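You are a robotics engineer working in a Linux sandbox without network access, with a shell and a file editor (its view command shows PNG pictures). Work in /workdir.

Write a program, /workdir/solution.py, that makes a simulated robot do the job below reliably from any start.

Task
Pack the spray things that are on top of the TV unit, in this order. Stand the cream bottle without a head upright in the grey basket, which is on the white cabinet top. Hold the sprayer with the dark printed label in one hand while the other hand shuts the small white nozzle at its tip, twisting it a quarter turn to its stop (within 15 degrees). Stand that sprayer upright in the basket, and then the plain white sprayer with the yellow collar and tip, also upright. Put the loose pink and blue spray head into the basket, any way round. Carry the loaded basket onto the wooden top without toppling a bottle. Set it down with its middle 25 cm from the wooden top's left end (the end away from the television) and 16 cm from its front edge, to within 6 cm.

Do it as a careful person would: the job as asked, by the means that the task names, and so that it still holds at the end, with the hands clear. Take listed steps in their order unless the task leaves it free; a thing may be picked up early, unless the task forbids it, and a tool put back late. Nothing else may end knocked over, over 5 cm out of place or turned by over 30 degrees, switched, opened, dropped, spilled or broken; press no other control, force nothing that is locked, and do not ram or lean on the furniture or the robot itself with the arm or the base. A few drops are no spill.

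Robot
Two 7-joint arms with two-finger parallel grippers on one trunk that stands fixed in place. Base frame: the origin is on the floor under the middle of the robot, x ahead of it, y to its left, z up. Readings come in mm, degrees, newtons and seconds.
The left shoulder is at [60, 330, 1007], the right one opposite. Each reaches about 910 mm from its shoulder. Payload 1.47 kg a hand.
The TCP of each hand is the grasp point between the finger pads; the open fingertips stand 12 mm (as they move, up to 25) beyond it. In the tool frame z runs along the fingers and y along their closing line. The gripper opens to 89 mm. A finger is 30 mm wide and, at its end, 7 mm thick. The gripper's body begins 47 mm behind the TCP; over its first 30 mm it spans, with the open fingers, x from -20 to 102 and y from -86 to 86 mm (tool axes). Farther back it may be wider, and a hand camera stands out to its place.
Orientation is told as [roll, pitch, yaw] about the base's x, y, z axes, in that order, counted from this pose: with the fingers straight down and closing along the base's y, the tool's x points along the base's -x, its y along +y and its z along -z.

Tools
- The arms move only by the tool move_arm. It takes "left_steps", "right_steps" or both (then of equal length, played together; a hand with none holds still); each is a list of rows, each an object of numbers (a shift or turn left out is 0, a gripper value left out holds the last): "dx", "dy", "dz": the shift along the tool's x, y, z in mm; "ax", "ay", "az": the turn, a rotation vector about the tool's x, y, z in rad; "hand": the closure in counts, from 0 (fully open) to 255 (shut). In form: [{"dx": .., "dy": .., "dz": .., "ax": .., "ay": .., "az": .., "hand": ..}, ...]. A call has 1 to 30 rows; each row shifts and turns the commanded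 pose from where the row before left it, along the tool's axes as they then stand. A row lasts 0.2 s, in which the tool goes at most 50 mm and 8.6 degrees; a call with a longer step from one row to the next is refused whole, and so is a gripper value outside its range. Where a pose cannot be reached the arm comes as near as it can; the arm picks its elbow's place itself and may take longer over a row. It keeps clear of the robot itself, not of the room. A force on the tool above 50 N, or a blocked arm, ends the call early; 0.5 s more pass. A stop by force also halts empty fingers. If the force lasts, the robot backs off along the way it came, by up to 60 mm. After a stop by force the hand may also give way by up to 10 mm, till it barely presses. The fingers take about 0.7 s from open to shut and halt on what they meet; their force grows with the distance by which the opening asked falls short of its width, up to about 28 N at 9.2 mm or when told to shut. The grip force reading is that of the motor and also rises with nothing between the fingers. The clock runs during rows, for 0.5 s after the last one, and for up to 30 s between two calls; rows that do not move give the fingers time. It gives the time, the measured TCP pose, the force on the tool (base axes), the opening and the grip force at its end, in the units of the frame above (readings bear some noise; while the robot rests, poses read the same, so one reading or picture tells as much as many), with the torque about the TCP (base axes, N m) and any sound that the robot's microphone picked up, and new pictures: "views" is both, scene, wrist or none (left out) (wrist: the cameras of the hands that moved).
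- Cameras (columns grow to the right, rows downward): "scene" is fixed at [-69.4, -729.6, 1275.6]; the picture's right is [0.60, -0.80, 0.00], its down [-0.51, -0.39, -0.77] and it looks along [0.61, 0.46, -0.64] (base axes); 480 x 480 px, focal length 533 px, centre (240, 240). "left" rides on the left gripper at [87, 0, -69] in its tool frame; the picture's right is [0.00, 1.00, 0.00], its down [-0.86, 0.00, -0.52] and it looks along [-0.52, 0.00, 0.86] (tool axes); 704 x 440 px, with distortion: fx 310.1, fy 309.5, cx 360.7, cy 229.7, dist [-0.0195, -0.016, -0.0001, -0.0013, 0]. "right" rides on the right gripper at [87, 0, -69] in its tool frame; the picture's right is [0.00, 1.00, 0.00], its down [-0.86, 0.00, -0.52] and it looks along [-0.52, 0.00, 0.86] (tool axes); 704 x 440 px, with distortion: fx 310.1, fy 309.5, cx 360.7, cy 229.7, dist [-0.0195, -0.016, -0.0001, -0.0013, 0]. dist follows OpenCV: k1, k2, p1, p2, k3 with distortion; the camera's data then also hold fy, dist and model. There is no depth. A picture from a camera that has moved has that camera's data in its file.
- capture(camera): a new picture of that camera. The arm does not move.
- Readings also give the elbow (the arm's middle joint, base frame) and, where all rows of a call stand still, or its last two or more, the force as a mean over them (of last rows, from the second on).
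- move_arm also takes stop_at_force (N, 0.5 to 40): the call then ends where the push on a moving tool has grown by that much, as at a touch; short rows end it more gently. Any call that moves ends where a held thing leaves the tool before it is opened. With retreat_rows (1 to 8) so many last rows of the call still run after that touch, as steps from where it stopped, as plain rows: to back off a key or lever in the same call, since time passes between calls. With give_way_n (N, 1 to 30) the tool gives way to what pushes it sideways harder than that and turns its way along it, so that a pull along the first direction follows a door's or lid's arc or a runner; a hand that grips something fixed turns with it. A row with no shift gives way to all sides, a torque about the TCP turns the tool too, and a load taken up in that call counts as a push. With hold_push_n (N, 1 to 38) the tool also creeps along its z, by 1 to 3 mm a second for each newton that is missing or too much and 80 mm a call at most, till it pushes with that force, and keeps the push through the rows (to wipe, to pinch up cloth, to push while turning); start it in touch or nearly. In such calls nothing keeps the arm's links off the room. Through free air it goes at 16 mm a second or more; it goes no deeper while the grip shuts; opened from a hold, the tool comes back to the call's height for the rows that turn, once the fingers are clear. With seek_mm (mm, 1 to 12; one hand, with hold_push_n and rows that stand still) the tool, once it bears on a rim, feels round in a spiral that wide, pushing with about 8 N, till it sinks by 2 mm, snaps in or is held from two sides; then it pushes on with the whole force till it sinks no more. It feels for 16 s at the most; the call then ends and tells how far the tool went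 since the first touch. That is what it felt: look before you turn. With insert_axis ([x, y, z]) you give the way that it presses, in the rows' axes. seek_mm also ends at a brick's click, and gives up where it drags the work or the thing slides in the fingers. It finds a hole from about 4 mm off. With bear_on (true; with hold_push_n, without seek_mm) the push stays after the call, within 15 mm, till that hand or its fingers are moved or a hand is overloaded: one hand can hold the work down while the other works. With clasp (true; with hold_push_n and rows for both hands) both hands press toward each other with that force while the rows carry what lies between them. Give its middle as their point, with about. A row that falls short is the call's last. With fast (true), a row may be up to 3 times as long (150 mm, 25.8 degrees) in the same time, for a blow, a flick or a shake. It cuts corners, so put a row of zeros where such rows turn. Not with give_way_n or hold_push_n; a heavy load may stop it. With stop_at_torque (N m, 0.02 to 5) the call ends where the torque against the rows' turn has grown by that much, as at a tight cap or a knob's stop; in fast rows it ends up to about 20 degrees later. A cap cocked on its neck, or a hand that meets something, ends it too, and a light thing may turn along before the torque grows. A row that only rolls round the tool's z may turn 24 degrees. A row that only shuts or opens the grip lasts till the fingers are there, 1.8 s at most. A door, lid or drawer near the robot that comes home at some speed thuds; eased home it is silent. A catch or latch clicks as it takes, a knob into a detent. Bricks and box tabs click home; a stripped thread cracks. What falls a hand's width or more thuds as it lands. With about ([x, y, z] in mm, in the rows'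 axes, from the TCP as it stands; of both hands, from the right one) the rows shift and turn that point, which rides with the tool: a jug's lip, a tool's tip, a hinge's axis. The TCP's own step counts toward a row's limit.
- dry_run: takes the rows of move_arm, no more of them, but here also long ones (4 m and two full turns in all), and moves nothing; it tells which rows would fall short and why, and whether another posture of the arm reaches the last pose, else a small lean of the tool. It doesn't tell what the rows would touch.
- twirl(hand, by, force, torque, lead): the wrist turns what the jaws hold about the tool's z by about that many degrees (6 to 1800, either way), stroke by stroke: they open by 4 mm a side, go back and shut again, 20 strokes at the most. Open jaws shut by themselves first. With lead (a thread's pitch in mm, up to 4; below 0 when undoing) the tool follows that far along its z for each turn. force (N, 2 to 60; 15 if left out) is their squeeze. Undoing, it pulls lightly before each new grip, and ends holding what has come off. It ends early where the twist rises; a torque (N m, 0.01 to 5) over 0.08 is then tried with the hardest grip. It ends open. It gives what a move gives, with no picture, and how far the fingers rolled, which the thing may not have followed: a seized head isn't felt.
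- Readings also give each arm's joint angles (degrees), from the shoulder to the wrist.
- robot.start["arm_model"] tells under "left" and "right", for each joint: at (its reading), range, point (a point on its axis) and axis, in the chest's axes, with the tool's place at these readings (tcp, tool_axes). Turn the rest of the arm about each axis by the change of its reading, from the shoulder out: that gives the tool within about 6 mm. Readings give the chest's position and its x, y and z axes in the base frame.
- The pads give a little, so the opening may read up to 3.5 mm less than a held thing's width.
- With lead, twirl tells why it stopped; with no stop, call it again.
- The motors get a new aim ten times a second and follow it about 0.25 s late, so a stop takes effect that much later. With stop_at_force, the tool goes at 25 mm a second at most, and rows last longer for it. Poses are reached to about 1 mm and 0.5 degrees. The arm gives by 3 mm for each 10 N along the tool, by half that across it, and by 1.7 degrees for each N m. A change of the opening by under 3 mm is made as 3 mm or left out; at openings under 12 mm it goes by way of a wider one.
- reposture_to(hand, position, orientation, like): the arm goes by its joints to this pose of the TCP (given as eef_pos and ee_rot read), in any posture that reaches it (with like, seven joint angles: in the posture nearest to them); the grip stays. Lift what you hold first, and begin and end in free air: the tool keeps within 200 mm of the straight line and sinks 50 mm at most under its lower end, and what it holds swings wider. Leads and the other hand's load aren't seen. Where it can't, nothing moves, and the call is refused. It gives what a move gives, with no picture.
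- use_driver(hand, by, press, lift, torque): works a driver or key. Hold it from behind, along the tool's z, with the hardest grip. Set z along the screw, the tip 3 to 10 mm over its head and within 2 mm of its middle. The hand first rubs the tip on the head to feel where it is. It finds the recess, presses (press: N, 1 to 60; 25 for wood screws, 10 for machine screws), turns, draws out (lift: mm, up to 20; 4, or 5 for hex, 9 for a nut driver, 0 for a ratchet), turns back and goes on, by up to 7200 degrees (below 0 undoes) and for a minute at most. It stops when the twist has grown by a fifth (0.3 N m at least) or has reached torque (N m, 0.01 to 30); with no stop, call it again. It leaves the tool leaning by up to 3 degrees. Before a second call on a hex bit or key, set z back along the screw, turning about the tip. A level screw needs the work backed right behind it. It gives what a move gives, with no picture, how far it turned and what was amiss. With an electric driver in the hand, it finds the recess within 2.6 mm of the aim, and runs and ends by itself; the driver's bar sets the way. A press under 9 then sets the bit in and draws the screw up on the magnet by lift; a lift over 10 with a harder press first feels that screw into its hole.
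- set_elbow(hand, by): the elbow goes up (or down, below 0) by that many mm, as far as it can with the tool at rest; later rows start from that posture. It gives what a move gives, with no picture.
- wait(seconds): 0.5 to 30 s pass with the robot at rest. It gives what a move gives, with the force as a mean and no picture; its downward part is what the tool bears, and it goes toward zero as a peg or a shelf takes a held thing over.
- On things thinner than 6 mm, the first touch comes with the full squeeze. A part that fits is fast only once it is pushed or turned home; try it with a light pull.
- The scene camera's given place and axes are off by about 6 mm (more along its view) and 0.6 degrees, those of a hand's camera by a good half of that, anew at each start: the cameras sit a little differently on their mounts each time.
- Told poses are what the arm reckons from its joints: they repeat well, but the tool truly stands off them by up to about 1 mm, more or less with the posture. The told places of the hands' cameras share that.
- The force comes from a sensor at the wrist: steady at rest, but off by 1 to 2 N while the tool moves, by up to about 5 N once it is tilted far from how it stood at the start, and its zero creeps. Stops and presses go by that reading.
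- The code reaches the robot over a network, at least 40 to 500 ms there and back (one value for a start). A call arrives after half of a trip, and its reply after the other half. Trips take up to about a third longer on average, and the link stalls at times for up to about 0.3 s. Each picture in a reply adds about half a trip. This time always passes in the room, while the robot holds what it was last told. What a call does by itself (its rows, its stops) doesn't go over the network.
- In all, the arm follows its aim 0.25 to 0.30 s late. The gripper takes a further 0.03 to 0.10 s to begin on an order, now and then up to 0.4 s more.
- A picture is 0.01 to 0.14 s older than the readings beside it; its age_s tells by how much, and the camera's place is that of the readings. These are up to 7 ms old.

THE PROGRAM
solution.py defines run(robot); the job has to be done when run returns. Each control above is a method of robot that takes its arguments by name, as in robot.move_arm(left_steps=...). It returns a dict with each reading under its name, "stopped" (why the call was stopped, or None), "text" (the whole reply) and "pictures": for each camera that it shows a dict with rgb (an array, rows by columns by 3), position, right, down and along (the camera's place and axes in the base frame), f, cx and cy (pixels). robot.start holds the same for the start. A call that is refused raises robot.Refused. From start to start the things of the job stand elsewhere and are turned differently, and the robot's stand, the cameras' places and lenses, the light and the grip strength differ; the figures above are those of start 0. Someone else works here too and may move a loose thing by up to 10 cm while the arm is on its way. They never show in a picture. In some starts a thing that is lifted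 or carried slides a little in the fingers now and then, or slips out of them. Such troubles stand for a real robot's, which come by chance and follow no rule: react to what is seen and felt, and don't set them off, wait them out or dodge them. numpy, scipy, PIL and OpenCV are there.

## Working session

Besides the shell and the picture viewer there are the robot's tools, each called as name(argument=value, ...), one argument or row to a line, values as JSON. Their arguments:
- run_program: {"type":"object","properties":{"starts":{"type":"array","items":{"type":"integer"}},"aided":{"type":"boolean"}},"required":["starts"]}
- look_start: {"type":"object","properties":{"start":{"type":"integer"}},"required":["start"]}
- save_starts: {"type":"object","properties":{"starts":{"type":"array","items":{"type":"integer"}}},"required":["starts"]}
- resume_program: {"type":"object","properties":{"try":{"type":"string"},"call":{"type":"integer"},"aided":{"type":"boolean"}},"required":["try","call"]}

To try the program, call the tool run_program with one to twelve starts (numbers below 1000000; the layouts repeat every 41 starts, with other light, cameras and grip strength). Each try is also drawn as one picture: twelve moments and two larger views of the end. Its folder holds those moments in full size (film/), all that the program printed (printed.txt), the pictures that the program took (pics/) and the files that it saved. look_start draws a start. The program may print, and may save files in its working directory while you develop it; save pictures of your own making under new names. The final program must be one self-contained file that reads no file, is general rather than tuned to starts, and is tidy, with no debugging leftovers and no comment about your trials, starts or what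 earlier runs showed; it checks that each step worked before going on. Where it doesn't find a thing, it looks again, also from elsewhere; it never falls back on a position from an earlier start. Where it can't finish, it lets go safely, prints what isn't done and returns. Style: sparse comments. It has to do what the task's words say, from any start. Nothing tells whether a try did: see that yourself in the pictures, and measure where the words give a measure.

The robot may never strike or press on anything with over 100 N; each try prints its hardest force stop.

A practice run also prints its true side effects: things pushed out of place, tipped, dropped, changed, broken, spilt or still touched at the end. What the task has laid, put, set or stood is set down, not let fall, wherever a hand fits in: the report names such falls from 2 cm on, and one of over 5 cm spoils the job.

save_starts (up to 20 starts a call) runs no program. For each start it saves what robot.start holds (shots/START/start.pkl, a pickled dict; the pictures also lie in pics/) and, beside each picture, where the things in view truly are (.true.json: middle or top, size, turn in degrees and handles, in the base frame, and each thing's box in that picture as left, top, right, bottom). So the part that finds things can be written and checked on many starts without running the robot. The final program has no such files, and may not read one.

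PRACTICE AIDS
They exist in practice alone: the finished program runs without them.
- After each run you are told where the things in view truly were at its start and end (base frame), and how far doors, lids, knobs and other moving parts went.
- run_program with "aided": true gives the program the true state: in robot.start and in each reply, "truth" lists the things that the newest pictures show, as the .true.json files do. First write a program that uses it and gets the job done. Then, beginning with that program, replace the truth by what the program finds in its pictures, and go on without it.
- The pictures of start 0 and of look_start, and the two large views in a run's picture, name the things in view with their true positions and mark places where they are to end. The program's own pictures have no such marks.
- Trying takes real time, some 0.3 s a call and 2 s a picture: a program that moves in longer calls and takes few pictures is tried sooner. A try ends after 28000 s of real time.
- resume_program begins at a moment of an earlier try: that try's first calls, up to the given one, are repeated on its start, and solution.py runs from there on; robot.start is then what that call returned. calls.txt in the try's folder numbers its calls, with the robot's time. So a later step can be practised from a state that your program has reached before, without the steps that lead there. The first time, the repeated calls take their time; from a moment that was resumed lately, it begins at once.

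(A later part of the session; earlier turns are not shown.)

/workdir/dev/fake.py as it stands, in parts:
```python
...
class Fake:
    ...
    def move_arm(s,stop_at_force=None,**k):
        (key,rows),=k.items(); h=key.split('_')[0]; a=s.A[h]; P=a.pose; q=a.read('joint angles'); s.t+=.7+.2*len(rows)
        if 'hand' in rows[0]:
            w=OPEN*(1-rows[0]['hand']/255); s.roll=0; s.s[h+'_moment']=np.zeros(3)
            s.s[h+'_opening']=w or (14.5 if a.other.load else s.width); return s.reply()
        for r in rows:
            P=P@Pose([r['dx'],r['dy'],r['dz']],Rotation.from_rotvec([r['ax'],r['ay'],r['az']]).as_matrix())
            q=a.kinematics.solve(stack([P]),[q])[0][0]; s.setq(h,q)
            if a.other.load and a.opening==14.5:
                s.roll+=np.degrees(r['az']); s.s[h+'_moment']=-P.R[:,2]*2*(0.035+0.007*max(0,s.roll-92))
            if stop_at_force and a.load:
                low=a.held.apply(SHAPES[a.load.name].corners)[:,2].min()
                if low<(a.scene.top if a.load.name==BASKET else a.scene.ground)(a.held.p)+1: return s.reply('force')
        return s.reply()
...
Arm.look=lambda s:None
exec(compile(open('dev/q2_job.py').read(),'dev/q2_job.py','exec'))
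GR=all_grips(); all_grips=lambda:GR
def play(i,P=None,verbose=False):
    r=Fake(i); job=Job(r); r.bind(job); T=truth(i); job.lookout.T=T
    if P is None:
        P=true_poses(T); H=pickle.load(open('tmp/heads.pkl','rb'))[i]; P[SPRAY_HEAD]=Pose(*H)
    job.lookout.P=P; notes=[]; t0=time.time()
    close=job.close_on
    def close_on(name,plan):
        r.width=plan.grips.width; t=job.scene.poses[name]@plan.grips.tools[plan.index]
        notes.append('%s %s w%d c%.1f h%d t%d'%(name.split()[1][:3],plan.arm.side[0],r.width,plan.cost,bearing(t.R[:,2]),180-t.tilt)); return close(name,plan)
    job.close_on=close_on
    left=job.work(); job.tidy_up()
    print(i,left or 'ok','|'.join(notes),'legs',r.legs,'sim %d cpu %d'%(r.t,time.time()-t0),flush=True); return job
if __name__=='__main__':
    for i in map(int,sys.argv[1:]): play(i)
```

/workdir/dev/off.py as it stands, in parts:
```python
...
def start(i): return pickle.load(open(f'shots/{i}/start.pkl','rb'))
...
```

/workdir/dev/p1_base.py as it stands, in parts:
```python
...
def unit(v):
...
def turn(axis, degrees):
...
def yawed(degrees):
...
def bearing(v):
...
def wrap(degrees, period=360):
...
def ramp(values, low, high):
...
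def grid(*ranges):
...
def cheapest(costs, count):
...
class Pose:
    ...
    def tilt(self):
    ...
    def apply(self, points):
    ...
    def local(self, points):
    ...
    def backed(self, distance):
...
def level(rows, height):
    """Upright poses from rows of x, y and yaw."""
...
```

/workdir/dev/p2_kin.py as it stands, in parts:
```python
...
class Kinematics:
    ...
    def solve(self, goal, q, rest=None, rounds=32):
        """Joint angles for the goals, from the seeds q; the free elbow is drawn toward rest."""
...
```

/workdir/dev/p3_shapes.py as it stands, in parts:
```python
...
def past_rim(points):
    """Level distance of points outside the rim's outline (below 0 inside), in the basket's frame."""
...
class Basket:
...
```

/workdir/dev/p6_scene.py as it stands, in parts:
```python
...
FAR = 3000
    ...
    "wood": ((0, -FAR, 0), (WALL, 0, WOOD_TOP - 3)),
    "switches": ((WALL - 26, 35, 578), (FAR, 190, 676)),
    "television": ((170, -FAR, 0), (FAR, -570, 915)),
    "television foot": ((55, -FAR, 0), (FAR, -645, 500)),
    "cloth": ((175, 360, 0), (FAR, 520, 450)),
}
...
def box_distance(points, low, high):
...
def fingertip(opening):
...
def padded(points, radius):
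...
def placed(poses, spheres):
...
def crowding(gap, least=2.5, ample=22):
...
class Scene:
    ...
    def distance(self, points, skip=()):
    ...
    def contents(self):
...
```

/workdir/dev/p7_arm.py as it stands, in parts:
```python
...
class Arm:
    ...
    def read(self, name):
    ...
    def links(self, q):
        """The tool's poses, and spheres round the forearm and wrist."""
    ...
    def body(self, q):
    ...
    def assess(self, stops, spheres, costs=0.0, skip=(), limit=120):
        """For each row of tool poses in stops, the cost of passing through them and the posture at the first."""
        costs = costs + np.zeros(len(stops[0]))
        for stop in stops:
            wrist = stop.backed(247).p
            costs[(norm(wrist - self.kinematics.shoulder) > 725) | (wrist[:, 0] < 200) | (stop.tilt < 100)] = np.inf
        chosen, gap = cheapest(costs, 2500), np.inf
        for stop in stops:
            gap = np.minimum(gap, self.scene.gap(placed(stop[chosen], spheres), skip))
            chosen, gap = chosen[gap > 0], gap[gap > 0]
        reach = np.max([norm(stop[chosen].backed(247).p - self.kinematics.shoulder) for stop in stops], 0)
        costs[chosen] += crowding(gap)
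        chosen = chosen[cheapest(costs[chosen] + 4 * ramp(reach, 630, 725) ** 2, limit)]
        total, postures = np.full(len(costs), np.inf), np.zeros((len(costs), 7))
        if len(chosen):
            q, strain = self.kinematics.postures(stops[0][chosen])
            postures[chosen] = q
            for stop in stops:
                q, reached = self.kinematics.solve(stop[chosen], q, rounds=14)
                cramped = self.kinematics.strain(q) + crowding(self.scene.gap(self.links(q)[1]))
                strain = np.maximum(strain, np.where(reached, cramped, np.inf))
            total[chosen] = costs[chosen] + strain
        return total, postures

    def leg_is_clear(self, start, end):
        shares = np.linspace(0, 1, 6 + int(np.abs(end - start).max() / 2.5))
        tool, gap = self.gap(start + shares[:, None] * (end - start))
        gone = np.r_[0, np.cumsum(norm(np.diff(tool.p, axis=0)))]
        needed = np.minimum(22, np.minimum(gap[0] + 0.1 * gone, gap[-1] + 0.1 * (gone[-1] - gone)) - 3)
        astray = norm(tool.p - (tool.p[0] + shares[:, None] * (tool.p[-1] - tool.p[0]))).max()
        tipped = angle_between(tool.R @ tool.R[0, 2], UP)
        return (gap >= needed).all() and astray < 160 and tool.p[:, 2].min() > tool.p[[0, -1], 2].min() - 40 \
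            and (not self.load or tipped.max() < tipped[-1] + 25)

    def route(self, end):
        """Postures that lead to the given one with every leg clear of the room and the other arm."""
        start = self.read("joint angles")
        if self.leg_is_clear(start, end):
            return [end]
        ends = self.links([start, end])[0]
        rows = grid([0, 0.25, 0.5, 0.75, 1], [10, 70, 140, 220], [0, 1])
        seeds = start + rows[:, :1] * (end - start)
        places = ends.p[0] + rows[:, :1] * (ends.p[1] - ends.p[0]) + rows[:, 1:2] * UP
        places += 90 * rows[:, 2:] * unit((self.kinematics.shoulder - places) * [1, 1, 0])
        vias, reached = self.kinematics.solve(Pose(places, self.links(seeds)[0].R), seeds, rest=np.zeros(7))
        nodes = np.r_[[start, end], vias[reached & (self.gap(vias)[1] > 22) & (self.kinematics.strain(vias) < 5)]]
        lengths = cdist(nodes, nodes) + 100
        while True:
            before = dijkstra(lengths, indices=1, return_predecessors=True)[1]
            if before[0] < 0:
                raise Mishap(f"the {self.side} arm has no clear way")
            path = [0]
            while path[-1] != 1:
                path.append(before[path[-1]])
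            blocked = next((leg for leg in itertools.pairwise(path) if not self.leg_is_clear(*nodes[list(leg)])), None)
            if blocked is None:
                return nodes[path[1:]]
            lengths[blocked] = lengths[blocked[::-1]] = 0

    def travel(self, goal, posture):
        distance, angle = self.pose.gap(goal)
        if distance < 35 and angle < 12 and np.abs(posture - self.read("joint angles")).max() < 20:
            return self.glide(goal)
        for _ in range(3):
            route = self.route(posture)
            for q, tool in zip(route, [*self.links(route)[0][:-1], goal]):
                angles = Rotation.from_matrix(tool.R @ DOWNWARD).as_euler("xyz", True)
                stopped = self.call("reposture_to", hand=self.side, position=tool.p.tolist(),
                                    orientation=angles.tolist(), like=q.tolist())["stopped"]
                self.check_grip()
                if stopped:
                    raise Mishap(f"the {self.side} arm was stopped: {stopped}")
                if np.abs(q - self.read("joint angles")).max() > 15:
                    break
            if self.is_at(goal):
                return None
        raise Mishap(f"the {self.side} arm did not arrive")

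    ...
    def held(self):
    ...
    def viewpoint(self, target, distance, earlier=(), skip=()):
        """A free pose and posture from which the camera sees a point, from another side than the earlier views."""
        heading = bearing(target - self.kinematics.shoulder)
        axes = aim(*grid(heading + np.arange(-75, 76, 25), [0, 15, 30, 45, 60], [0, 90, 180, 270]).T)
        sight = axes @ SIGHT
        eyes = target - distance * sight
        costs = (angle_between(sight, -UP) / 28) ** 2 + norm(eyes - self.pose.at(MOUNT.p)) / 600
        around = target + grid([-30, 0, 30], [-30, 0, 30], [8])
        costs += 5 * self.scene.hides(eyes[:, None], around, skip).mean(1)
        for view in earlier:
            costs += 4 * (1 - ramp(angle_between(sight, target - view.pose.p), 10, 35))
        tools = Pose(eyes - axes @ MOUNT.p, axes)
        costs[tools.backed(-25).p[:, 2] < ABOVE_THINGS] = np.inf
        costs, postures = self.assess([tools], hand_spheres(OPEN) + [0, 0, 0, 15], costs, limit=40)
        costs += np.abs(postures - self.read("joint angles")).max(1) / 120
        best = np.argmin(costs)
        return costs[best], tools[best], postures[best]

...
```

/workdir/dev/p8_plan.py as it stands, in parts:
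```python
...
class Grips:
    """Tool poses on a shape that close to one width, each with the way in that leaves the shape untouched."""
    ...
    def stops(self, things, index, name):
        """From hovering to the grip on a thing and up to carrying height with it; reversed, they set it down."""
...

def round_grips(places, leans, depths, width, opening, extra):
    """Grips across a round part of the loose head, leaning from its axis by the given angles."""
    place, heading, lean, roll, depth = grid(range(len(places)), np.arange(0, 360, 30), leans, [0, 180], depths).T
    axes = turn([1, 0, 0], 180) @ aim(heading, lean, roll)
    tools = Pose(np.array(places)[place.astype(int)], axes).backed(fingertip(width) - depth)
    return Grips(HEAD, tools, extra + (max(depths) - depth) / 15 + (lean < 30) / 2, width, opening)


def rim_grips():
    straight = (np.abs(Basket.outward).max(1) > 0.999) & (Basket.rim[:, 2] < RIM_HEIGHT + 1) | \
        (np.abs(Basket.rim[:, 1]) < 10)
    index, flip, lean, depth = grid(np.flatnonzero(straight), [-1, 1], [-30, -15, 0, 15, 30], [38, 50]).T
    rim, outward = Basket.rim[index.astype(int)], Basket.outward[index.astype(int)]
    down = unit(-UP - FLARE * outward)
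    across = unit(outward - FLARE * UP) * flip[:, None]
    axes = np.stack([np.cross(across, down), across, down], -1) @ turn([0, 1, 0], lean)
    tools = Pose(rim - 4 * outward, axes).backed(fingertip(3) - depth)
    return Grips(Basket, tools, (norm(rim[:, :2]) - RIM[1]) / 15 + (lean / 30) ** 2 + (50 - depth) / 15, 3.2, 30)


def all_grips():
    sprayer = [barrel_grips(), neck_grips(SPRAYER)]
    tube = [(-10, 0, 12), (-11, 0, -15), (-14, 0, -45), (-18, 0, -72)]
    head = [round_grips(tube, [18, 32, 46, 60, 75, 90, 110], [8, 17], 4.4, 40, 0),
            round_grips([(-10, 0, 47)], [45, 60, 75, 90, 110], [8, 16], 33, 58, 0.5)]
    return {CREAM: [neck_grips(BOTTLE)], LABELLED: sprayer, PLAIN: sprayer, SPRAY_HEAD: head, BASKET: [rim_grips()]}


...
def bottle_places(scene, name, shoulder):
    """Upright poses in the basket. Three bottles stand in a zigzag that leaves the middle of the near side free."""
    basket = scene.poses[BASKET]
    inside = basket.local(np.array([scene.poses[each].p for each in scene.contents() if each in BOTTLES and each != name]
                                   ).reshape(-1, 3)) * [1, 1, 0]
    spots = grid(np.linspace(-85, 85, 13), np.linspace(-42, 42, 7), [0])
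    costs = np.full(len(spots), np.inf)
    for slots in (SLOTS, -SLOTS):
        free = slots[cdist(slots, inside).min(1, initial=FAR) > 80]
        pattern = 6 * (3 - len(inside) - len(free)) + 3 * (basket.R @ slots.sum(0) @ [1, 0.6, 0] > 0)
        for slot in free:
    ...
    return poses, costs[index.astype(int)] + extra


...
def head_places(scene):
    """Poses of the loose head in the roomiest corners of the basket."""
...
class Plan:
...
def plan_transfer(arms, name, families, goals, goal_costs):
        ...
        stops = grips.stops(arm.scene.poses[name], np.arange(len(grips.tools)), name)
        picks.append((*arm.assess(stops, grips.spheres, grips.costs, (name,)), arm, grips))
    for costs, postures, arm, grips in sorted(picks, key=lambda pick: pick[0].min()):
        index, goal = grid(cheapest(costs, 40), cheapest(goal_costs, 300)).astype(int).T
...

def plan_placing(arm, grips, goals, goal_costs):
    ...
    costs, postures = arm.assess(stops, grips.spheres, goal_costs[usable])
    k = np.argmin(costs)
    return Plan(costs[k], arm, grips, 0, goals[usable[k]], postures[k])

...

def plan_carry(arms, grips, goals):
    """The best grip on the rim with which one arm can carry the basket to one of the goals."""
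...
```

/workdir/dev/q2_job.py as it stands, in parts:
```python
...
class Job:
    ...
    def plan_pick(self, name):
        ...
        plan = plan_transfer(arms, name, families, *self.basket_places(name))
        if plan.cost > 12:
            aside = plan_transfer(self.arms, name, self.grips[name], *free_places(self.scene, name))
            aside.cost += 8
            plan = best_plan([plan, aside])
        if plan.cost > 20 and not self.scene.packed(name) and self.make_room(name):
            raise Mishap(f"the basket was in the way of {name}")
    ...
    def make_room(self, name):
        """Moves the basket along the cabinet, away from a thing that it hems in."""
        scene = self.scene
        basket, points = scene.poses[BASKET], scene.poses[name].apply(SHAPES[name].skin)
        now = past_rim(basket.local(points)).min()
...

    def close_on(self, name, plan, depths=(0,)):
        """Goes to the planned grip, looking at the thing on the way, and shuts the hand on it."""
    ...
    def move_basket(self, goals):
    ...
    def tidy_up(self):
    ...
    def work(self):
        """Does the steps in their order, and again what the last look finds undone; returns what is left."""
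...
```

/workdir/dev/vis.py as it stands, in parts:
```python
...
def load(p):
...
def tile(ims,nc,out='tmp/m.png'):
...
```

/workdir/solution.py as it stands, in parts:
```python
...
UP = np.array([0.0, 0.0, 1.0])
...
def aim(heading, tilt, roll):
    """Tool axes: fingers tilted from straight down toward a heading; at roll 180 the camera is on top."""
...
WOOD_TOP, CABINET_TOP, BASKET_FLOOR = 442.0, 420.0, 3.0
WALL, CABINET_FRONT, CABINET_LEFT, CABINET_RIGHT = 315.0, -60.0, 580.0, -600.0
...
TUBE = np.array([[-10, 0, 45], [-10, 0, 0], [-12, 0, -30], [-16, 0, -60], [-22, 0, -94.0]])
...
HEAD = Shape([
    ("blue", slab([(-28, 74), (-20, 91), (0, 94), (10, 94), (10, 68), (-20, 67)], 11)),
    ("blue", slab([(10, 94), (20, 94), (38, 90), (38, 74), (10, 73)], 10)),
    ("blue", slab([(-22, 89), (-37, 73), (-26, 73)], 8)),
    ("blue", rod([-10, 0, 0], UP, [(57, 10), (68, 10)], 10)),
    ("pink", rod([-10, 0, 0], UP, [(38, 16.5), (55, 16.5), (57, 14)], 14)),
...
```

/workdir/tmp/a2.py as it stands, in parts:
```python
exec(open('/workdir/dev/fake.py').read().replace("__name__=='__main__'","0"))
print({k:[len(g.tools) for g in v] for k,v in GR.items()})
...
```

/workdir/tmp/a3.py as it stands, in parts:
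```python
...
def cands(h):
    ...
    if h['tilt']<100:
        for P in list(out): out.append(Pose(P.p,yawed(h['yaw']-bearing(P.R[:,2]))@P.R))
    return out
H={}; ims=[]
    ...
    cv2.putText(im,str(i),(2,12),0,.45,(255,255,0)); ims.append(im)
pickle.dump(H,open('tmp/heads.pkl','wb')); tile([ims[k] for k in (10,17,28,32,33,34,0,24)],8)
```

View /workdir/tmp/m.png

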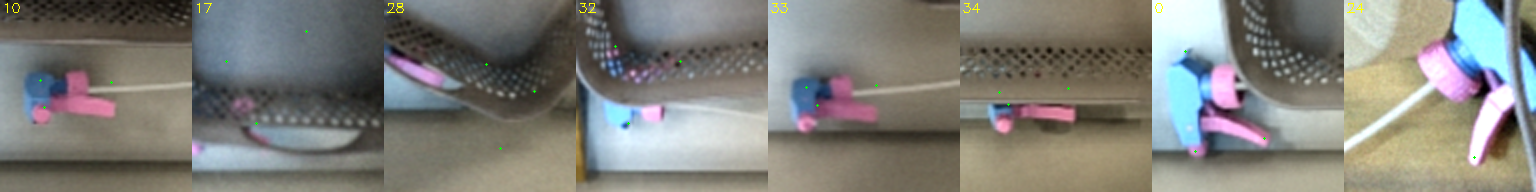

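```bash
cd /workdir; python3 - <<'EOF'
s=open('tmp/a3.py').read()
s=s.replace("""        for P in list(out): out.append(Pose(P.p,yawed(h['yaw']-bearing(P.R[:,2]))@P.R))
""","""        for sp in range(0,360,3):
            R=yawed(h['yaw'])@turn([0,1,0],h['tilt'])@yawed(sp)
            if abs(np.abs(R[2])@[75,33,189]-ext)<3: out.append(Pose(h['centre'],R))
""").replace("tile([ims[k] for k in (10,17,28,32,33,34,0,24)],8)","print({k:(H[k][1].round(1)[:,[0,2]].T.tolist(),Pose(*H[k]).apply(HEAD.corners)[:,2].min().round()) for k in (10,17,28,32,33,34)})")
open('tmp/a3.py','w').write(s)
s=open('dev/fake.py').read()
s=s.replace("low=a.held.apply","held=P@a.load.hold; low=held.apply").replace("(a.held.p)+1","(held.p)+1")
open('dev/fake.py','w').write(s)
s=open('dev/p8_plan.py').read()
s=s.replace("""        picks.append((*arm.assess(stops, grips.spheres, grips.costs, (name,)), arm, grips))
""","""        costs, postures = arm.assess(stops, grips.spheres, grips.costs, (name,))
        picks.append((costs + arm.effort(postures) / 2, postures, arm, grips))
""")
s=s.replace("""    k = np.argmin(costs)
    return Plan(costs[k], arm, grips, 0""","""    k = np.argmin(costs + arm.effort(postures) / 2)
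    return Plan(costs[k], arm, grips, 0""")
open('dev/p8_plan.py','w').write(s)
s=open('dev/p7_arm.py').read()
s=s.replace("""        costs += np.abs(postures - self.read("joint angles")).max(1) / 120
""","""        costs += self.effort(postures)
""").replace("""    def leg_is_clear""","""    def effort(self, postures):
        return np.abs(postures - self.read("joint angles")).max(-1) / 120

    def leg_is_clear""").replace("""distance < 35 and angle < 12 and np.abs(posture - self.read("joint angles")).max() < 20""","""distance < 35 and angle < 12 and self.effort(posture) < 0.17""").replace("""if np.abs(q - self.read("joint angles")).max() > 15""","""if self.effort(q) > 0.13""")
open('dev/p7_arm.py','w').write(s)
EOF
python3 tmp/a3.py; export OMP_NUM_THREADS=1 OPENBLAS_NUM_THREADS=1; (timeout 500 python3 dev/fake.py 0 1 2 3 > tmp/fa.txt 2>&1 &  timeout 500 python3 dev/fake.py 4 5 6 7 > tmp/fb.txt 2>&1; wait); cat tmp/fa.txt tmp/fb.txt | uniq -c | cut -c1-260 | tail -40
```

```text
{10: ([[0.0, 0.1, 1.0], [0.0, -1.0, 0.1]], np.float64(419.0)), 17: ([[0.2, -0.8, 0.6], [-0.9, -0.3, -0.1]], np.float64(428.0)), 28: ([[-0.4, 0.4, -0.8], [0.6, 0.8, 0.1]], np.float64(415.0)), 32: ([[-1.0, 0.0, 0.1], [-0.0, -1.0, -0.1]], np.float64(420.0)), 33: ([[-0.0, 0.1, 1.0], [0.0, -1.0, 0.1]], np.float64(419.0)), 34: ([[-0.0, 0.1, 1.0], [0.1, -1.0, 0.1]], np.float64(419.0))}
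      8 Trying again: no hand can carry the basket.
      1 Stopping: too many tries.
      1 0 ['packing the pink and blue spray head', 'carrying the basket'] cre r w37 c0.4 h119 t35|lab r w17 c-0.7 h89 t24|pla r w17 c-1.9 h89 t17 legs 19 sim 122 cpu 9
      8 Trying again: no hand can carry the basket.
      1 Stopping: too many tries.
      1 1 ['packing the pink and blue spray head', 'carrying the basket'] cre r w37 c0.5 h119 t24|lab r w17 c0.4 h89 t24|pla r w17 c-1.3 h89 t24 legs 16 sim 114 cpu 14
      8 Trying again: the left arm has no clear way.
      1 Stopping: too many tries.
      1 2 ['packing the labelled sprayer', 'packing the plain sprayer', 'packing the pink and blue spray head', 'carrying the basket', 'shutting the nozzle'] cre r w37 c0.3 h-90 t35|lab r w17 c1.2 h89 t24 legs 10 sim 66 cpu 8
      1 3 ok cre r w37 c0.4 h119 t45|lab r w17 c-0.2 h89 t24|pla r w17 c-4.0 h89 t24|pin r w4 c3.1 h36 t55|bas r w3 c2.3 h97 t13 legs 23 sim 176 cpu 5
      8 Trying again: the right arm has no clear way.
      1 Stopping: too many tries.
      1 4 ['packing the plain sprayer', 'packing the pink and blue spray head', 'carrying the basket'] cre r w37 c0.4 h-90 t35|lab r w17 c0.0 h89 t24|pla r w17 c-3.9 h89 t24 legs 15 sim 118 cpu 13
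      8 Trying again: no hand can carry the basket.
      1 Stopping: too many tries.
      1 5 ['packing the pink and blue spray head', 'carrying the basket'] cre r w37 c0.6 h0 t35|lab r w17 c0.7 h89 t24|pla r w17 c-1.6 h89 t30 legs 16 sim 114 cpu 10
      1 6 ok cre r w37 c0.5 h104 t24|lab r w17 c-0.4 h89 t24|pla r w17 c-4.0 h89 t24|pin r w4 c0.4 h-6 t28|bas r w3 c1.8 h92 t13 legs 23 sim 174 cpu 6
      8 Trying again: the right arm has no clear way.
      1 Stopping: too many tries.
      1 7 ['packing the plain sprayer', 'packing the pink and blue spray head', 'carrying the basket'] cre r w37 c0.5 h-90 t35|lab r w17 c-0.3 h89 t24|pla r w17 c-3.6 h89 t17 legs 16 sim 121 cpu 14
```

```bash
cd /workdir; python3 - <<'EOF'
s=open('dev/p8_plan.py').read()
s=s.replace("""initial=FAR) > 80]
        pattern = 6 * (3 - len(inside) - len(free))""","""initial=FAR) > 100]
        pattern = 6 * abs(3 - len(inside) - len(free))""")
open('dev/p8_plan.py','w').write(s)
s=open('dev/fake.py').read()
s=s.replace("def play(","""def why(scene,sph,skip=()):
    pts,r=sph[...,:3],sph[...,3]; L=scene.room.local(pts); d={n:box_distance(L,*b)-r for n,b in scene.furniture.items()}
    d['robot']=np.min([box_distance(pts,*b) for b in ROBOT],0)-r
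    d.update({n:SHAPES[n].distance(p.local(pts))-r for n,p in scene.poses.items()})
    return {n[-12:]:(int(v.min()),int(v.reshape(-1,v.shape[-1]).min(0).argmin())) for n,v in d.items() if v.min()<22 and n not in skip}
def play(""")
s=s.replace("    left=job.work(); job.tidy_up()","    if verbose: verbose(job)\n    left=job.work(); job.tidy_up()")
open('dev/fake.py','w').write(s)
EOF
cat > tmp/a4.py <<'EOF'
exec(open('/workdir/dev/fake.py').read().replace("__name__=='__main__'","0"))
TRIES=2
route=Arm.route
def r2(s,end):
    try: return route(s,end)
    except Mishap:
        q=s.read('joint angles'); print('ROUTE',s.side,q,end); t,g=s.gap(q+np.linspace(0,1,9)[:,None]*(end-q)); print(g,t.p.T,sep='\n'); print(why(s.scene,s.body(q+np.linspace(0,1,9)[:,None]*(end-q))[1])); raise SystemExit
Arm.route=r2
for i in (2,4):
    try: play(i)
    except SystemExit: pass
def hook(job):
    def mr(name):
        sc=job.scene; print({k[-12:]:sc.room.local(p.p).round() for k,p in sc.poses.items()})
        for g in job.grips[name]:
            st=g.stops(sc.poses[name],np.arange(len(g.tools)),name)
            gap=np.min([sc.gap(placed(s,g.spheres),(name,)) for s in st],0); gap[st[3].tilt<110]=-99
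            print(g.width,[(np.isfinite(a.assess(st,g.spheres,g.costs,(name,))[0]).sum()) for a in job.arms],(gap>2.5).sum())
            for k in np.argsort(-gap)[:3]: print('  ',gap[k].round(),bearing(st[3].R[k,:,2]).round(),(180-st[3].tilt[k]).round(),[why(sc,placed(s[k],g.spheres),(name,)) for s in st[1:5:2]])
        c=head_places(sc)[1]; print('goals',len(c),np.isfinite(c).sum()); raise SystemExit
    job.make_room=mr
for i in (0,1,5):
    try: play(i,verbose=hook)
    except SystemExit: pass
EOF
python3 tmp/a4.py 2>&1 | cut -c1-250 | tail -60
```

```text
ROUTE left [-15.3 -21.3  -0.  160.7   0.1  30.6  -0.3] [  1.4  58.1  28.8 100.5  64.2  50.6  94.3]
[ 57.5 103.   90.7  60.7  39.7  19.4   2.8 -15.4  22.9]
[[390.  420.8 448.4 469.8 483.  487.9 485.7 479.1 471.9]
 [420.  383.2 334.2 274.4 206.1 132.3  56.9 -16.4 -83.9]
 [860.  844.9 824.3 800.5 776.2 754.4 737.2 725.7 719.5]]
{'switches': (2, 42), 'e spray head': (-15, 42)}
Trying again: no hand can carry the basket.
Trying again: no hand can carry the basket.
Stopping: too many tries.
4 ['packing the pink and blue spray head', 'carrying the basket'] cre r w37 c0.4 h-90 t35|lab r w17 c1.3 h89 t24|pla r w17 c0.6 h89 t24 legs 16 sim 114 cpu 5
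{'the basket': array([ 72., 227., 420.]), 'e spray head': array([256., 141., 442.]), 'cream bottle': array([159., 189., 422.]), 'lled sprayer': array([ 70., 269., 422.]), 'lain sprayer': array([-11., 181., 422.])}
4.4 [np.int64(0), np.int64(0)] 0
   -8.0 48.0 38.0 [{'the basket': (4, 0)}, {'cabinet': (0, 6), 'wood': (16, 36), 'the basket': (-5, 9)}]
   -8.0 48.0 38.0 [{'the basket': (4, 22)}, {'cabinet': (0, 16), 'the basket': (-5, 27), 'cream bottle': (0, 36)}]
   -9.0 48.0 38.0 [{'the basket': (2, 22)}, {'cabinet': (-6, 16), 'the basket': (-7, 27), 'cream bottle': (0, 36)}]
33 [np.int64(0), np.int64(0)] 0
   -5.0 15.0 28.0 [{'the basket': (12, 2)}, {'cabinet': (-4, 6), 'the basket': (4, 13)}]
   -5.0 15.0 28.0 [{'the basket': (12, 24), 'cream bottle': (-1, 36)}, {'cabinet': (-4, 16), 'the basket': (4, 29), 'cream bottle': (0, 36)}]
   -7.0 48.0 38.0 [{}, {'cabinet': (-7, 6), 'wood': (10, 36)}]
goals 650 246
{'the basket': array([ 88., 202., 420.]), 'e spray head': array([284.,  99., 513.]), 'cream bottle': array([ 93., 244., 422.]), 'lled sprayer': array([167., 150., 422.]), 'lain sprayer': array([ -1., 171., 422.])}
4.4 [np.int64(0), np.int64(0)] 0
   -8.0 -7.0 33.0 [{'lled sprayer': (-7, 13)}, {'wall': (10, 16), 'the basket': (2, 11), 'lled sprayer': (-8, 15)}]
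   -9.0 -4.0 47.0 [{'lled sprayer': (10, 25)}, {'wall': (15, 36), 'switches': (-8, 6), 'lled sprayer': (0, 29)}]
   -9.0 -4.0 47.0 [{'lled sprayer': (10, 11)}, {'wall': (17, 16), 'switches': (-8, 16), 'lled sprayer': (-8, 36)}]
33 [np.int64(0), np.int64(0)] 0
   -13.0 60.0 55.0 [{'wall': (17, 6), 'the basket': (-7, 22)}, {'wall': (-13, 6), 'switches': (-5, 36), 'the basket': (-12, 27), 'lled sprayer': (15, 26)}]
   -14.0 60.0 55.0 [{'wall': (21, 6), 'the basket': (-2, 19)}, {'wall': (-9, 6), 'switches': (-2, 36), 'the basket': (-13, 25), 'lled sprayer': (20, 26)}]
   -18.0 60.0 55.0 [{'wall': (21, 16), 'the basket': (-2, 3)}, {'wall': (-9, 16), 'cabinet': (4, 36), 'wood': (-17, 36), 'the basket': (-13, 11), 'lled sprayer': (20, 12)}]
goals 592 236
{'the basket': array([120., 170., 420.]), 'e spray head': array([269.,  51., 513.]), 'cream bottle': array([162., 170., 422.]), 'lled sprayer': array([ 78., 255., 422.]), 'lain sprayer': array([ 78.,  85., 422.])}
4.4 [np.int64(0), np.int64(0)] 0
   -5.0 -14.0 29.0 [{'lain sprayer': (7, 36)}, {'wall': (21, 0), 'switches': (17, 9)}]
   -5.0 20.0 27.0 [{}, {'wall': (11, 16), 'switches': (18, 35), 'the basket': (-1, 36)}]
   -5.0 -23.0 15.0 [{'switches': (13, 0)}, {'wall': (8, 35), 'switches': (-1, 35)}]
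33 [np.int64(0), np.int64(0)] 0
   -9.0 56.0 39.0 [{'the basket': (11, 6)}, {'wall': (1, 26), 'wood': (16, 36), 'the basket': (-8, 5)}]
   -9.0 56.0 39.0 [{'the basket': (10, 6)}, {'wall': (0, 26), 'wood': (10, 36), 'the basket': (-6, 8)}]
   -12.0 55.0 54.0 [{'the basket': (-3, 17)}, {'wall': (3, 6), 'switches': (4, 36), 'the basket': (-11, 29)}]
goals 660 258
```

```bash
cd /workdir; python3 - <<'EOF'
s=open('dev/p7_arm.py').read()
a=s.index('        rows = grid([0, 0.25'); b=s.index('        nodes = np.r_')
s=s[:a]+'''        share, rise, back, inward = grid([0, 0.25, 0.5, 0.75, 1], [10, 80, 170], [0, 90], [0, 90]).T[..., None]
        seeds = start + share * (end - start)
        axes = self.links(seeds)[0].R
        places = ends.p[0] + share * (ends.p[1] - ends.p[0]) + rise * UP - back * axes[..., 2]
        places += inward * unit((self.kinematics.shoulder - places) * [1, 1, 0])
        vias, reached = self.kinematics.solve(Pose(places, axes), seeds, rest=np.zeros(7))
'''+s[b:]
s=s.replace("needed = np.minimum(22,","needed = np.minimum(20,").replace("(self.gap(vias)[1] > 22)","(self.gap(vias)[1] > 20)")
s=s.replace('''        chosen, gap = cheapest(costs, 2500), np.inf
        for stop in stops:
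            gap''','''        chosen, gap = cheapest(costs, 8000), np.inf
        for stop in sorted(stops, key=lambda each: each.p[:, 2].mean()):
            gap''')
open('dev/p7_arm.py','w').write(s)

s=open('dev/p8_plan.py').read()
a=s.index('def round_grips'); b=s.index('def rim_grips')
s=s[:a]+'''def round_grips(stretch, width, opening, count, extra):
    """Random grips across a round stretch of the loose head, given by its ends' heights in the head's frame."""
    rng = np.random.default_rng(0)
    height, heading, lean, depth, aside = rng.uniform([stretch[0], 0, 12, 7, -7], [stretch[1], 360, 115, 20, 7], (count, 5)).T
    axes = turn([1, 0, 0], 180) @ aim(heading, lean, rng.choice([0, 180], count))
    places = np.c_[np.interp(height, TUBE[::-1, 2], TUBE[::-1, 0]), 0 * height, height] + aside[:, None] * axes[..., 0]
    costs = extra + ((20 - depth) / 14) ** 2 + (aside / 9) ** 2 + ramp(-height, 65, 85)
    return Grips(HEAD, Pose(places, axes).backed(fingertip(width) - depth), costs, width, opening)


'''+s[b:]
a=s.index('    tube = [('); b=s.index('    return {CREAM')
s=s[:a]+'''    head = [round_grips((-82, 20), 4.4, 38, 14000, 0), round_grips((46, 48), 33, 58, 3000, 0.5)]
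'''+s[b:]
s=s.replace('''        extra = abs(wrap(bearing(goal.R[:, 0]) - bearing(start.R[:, 0]))) / 90 \\
            + crowding(scene.gap(placed(path[1:], padded(Basket.skin, 0)), riders).min(), 5, 15)
''','''        passing = scene.gap(placed(path[2:], padded(Basket.skin, 0)), (*riders, SPRAY_HEAD, "wood", "cabinet")).min()
        extra = abs(wrap(bearing(goal.R[:, 0]) - bearing(start.R[:, 0]))) / 90 + crowding(passing, 3, 15)
''')
s=s.replace('''def plan_carry(''','''def roomier_places(scene, name):
    """Poses of the basket on the cabinet that leave more room round a thing beside it."""
    basket, points = scene.poses[BASKET], scene.poses[name].apply(SHAPES[name].skin)
    rows = grid([25, 60, 95], np.arange(150, 360, 25), bearing((scene.room.inverse @ basket).R[:, 0]) + np.arange(-90, 91, 15))
    goals = scene.room @ level(rows, CABINET_TOP)
    room = np.array([past_rim(goal.local(points)).min() for goal in goals])
    free = scene.gap(placed(goals, padded(Basket.skin, 0)), (BASKET, *scene.contents(), "cabinet")) > 12
    distance, angle = basket.gap(goals)
    costs = np.maximum(120 - room, 0) + distance / 8 + angle / 4 + np.maximum(60 - rows[:, 0], 0) / 5
    return goals[cheapest(np.where(free & (room > past_rim(basket.local(points)).min() + 30), costs, np.inf), 3)]


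def plan_carry(''')
open('dev/p8_plan.py','w').write(s)

s=open('dev/q2_job.py').read()
a=s.index('        scene = self.scene\n        basket, points'); b=s.index('    def close_on')
s=s[:a]+'''        goals = roomier_places(self.scene, name)
        if len(goals):
            self.move_basket(goals)
            self.scene.unsure.add(name)
        return len(goals) > 0

'''+s[b:]
s=s.replace('''        if plan.cost > 12:
            aside''','''        if plan.cost > 7:
            aside''').replace("aside.cost += 8","aside.cost += 3").replace("if plan.cost > 20 and not","if plan.cost > 7 and not")
open('dev/q2_job.py','w').write(s)
s=open('dev/p6_scene.py').read()
s=s.replace('''    "switches": ((WALL - 26, 35, 578), (FAR, 190, 676)),
''','''    "switches": ((WALL - 24, 38, 580), (FAR, 187, 674)),
''').replace("(FAR, 520, 450)","(FAR, 520, 440)")
open('dev/p6_scene.py','w').write(s)
EOF
cat > dev/all.sh <<'EOF'
#!/bin/bash
# usage: all.sh script args... ; splits the args over two processes
export OMP_NUM_THREADS=1 OPENBLAS_NUM_THREADS=1; s=$1; shift; a=(); b=(); k=0
for x in "$@"; do if ((k++%2)); then b+=($x); else a+=($x); fi; done
python3 $s "${a[@]}" > /workdir/tmp/fa.txt 2>&1 & python3 $s "${b[@]}" > /workdir/tmp/fb.txt 2>&1; wait; cat /workdir/tmp/fa.txt /workdir/tmp/fb.txt | uniq -c | sed 's/^ *1 //'
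EOF
chmod +x dev/all.sh; sed -i "s/notes.append('%s %s w%d c%.1f h%d t%d'%(name.split()\[1\]\[:3\],plan.arm.side\[0\],r.width,plan.cost,bearing(t.R\[:,2\]),180-t.tilt))/(name not in BOTTLES or plan.cost>2.5 or plan.arm.side=='left') and notes.append('%s %s w%d c%.1f h%d t%d'%(name.split()[1][:3],plan.arm.side[0],r.width,plan.cost,bearing(t.R[:,2]),180-t.tilt))/" dev/fake.py; dev/all.sh dev/fake.py $(seq 0 39) | grep -v 'was in the way' | cut -c1-200
```

```text
      7 Trying again: no hand can reach the pink and blue spray head.
Stopping: too many tries.
0 ['packing the pink and blue spray head', 'carrying the basket'] bas r w3 c7.3 h3 t13 legs 18 sim 140 cpu 16
2 ok pin r w4 c3.1 h-37 t17|bas r w3 c0.8 h65 t13 legs 22 sim 171 cpu 8
4 ok bas r w3 c2.1 h0 t13|pin r w4 c5.8 h24 t45|bas r w3 c1.6 h-29 t13 legs 22 sim 194 cpu 9
6 ok pin r w4 c0.5 h-11 t24|bas r w3 c1.4 h92 t13 legs 22 sim 172 cpu 8
8 ok pin r w4 c0.5 h-31 t28|bas r w3 c1.7 h98 t13 legs 21 sim 170 cpu 8
      8 Trying again: no hand can reach the pink and blue spray head.
Stopping: too many tries.
10 ['packing the pink and blue spray head', 'carrying the basket']  legs 14 sim 108 cpu 10
12 ok pin r w4 c0.9 h37 t31|bas r w3 c3.2 h86 t13 legs 22 sim 173 cpu 7
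14 ok bas r w3 c0.5 h52 t20|pin r w4 c5.5 h62 t38|bas r w3 c2.5 h115 t13 legs 20 sim 187 cpu 12
16 ok pin r w4 c5.2 h-3 t37|bas r w3 c0.2 h0 t13 legs 19 sim 166 cpu 6
18 ok pin r w4 c6.5 h-9 t37|bas r w3 c1.5 h96 t13 legs 20 sim 167 cpu 5
20 ok pin r w4 c3.4 h4 t30|bas r w3 c0.2 h0 t13 legs 22 sim 175 cpu 6
22 ok pin r w4 c3.5 h9 t18|bas r w3 c1.0 h76 t13 legs 20 sim 166 cpu 7
24 ok pin r w4 c1.4 h118 t19|bas r w3 c0.5 h-6 t13 legs 20 sim 169 cpu 6
26 ok cre r w37 c4.5 h0 t45|lab r w17 c2.7 h89 t24|pla r w17 c3.1 h89 t41|pin r w4 c1.8 h44 t43|bas r w3 c5.3 h49 t20 legs 20 sim 168 cpu 7
28 ok bas r w3 c0.0 h58 t13|pin r w4 c2.3 h28 t35|bas r w3 c2.5 h58 t13 legs 22 sim 194 cpu 8
30 ok pin r w4 c4.7 h5 t24|bas r w3 c0.3 h0 t13 legs 20 sim 169 cpu 6
      7 Trying again: no hand can reach the pink and blue spray head.
Stopping: too many tries.
32 ['packing the pink and blue spray head', 'carrying the basket'] bas l w3 c0.6 h6 t13 legs 19 sim 141 cpu 13
      7 Trying again: no hand can reach the pink and blue spray head.
Stopping: too many tries.
34 ['packing the pink and blue spray head', 'carrying the basket'] bas r w3 c1.4 h0 t13 legs 18 sim 139 cpu 12
36 ok pin r w4 c0.3 h-32 t20|bas r w3 c0.6 h0 t13 legs 20 sim 168 cpu 9
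38 ok pin r w4 c3.9 h57 t57|bas r w3 c0.2 h0 t13 legs 18 sim 163 cpu 5
      6 Trying again: no hand can reach the pink and blue spray head.
Stopping: too many tries.
1 ['packing the pink and blue spray head', 'carrying the basket'] bas r w3 c0.2 h83 t13|bas r w3 c2.5 h67 t13 legs 17 sim 154 cpu 18
3 ok pin r w4 c3.8 h22 t29|bas r w3 c2.1 h97 t13 legs 21 sim 170 cpu 7
5 ok pin r w4 c5.9 h-8 t20|bas r w3 c0.3 h0 t13 legs 19 sim 166 cpu 6
      3 Trying again: no hand can reach the pink and blue spray head.
Stopping: too many tries.
7 ['packing the pink and blue spray head', 'carrying the basket'] bas r w3 c0.2 h-5 t13|bas r w3 c0.4 h-19 t13|bas r w3 c0.4 h-34 t13|bas l w3 c1.0 h-83 t20|bas r w3 c1.2 h130 t13 legs 21 sim 223 cpu 
9 ok pin r w4 c0.9 h67 t15|bas r w3 c2.5 h80 t13 legs 19 sim 164 cpu 7
11 ok pin r w4 c2.7 h26 t50|bas r w3 c1.2 h84 t13 legs 19 sim 163 cpu 6
      6 Trying again: no hand can reach the pink and blue spray head.
Stopping: too many tries.
13 ['packing the pink and blue spray head', 'carrying the basket'] pla r w17 c4.1 h89 t11|bas r w3 c0.4 h25 t20|bas r w3 c1.6 h73 t13 legs 24 sim 188 cpu 25
15 ok pin r w4 c0.4 h64 t19|bas r w3 c2.1 h94 t13 legs 20 sim 166 cpu 8
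Stopping: too many tries.
17 ['packing the plain sprayer', 'packing the pink and blue spray head', 'carrying the basket'] pla r w17 c3.9 h89 t17|pla r w17 c3.3 h89 t23|pla r w17 c3.3 h90 t23|pla r w17 c3.3 h90 t23|pla r w17 c3
19 ok pin r w4 c2.6 h25 t19|bas r w3 c1.7 h96 t13 legs 22 sim 173 cpu 7
21 ok pin r w4 c0.3 h90 t20|bas r w3 c1.3 h91 t13 legs 21 sim 170 cpu 8
      5 Trying again: no hand can reach the pink and blue spray head.
Stopping: too many tries.
23 ['packing the pink and blue spray head', 'carrying the basket'] bas r w3 c0.5 h96 t13|bas r w3 c0.2 h125 t13|bas r w3 c0.4 h126 t13 legs 18 sim 177 cpu 15
25 ok pin r w4 c1.1 h57 t33|bas r w3 c2.0 h111 t13 legs 20 sim 167 cpu 7
27 ok pin r w4 c0.8 h38 t23|bas r w3 c0.4 h-11 t13 legs 22 sim 174 cpu 6
29 ok pin r w4 c0.4 h82 t16|bas r w3 c1.5 h88 t13 legs 21 sim 170 cpu 9
31 ok pin r w4 c1.1 h2 t18|bas r w3 c2.0 h107 t13 legs 19 sim 164 cpu 7
      8 Trying again: no hand can reach the pink and blue spray head.
Stopping: too many tries.
33 ['packing the pink and blue spray head', 'carrying the basket']  legs 16 sim 114 cpu 10
35 ok pin r w4 c0.4 h0 t20|bas r w3 c1.5 h0 t13 legs 20 sim 168 cpu 7
      6 Trying again: no hand can reach the pink and blue spray head.
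Stopping: too many tries.
37 ['packing the pink and blue spray head', 'carrying the basket'] cre r w37 c3.0 h-30 t35|lab r w17 c2.6 h89 t41|bas l w3 c3.0 h-31 t20|bas r w3 c7.1 h58 t20 legs 22 sim 169 cpu 22
39 ok pin r w4 c0.5 h43 t28|bas r w3 c1.5 h79 t13 legs 20 sim 166 cpu 6
```

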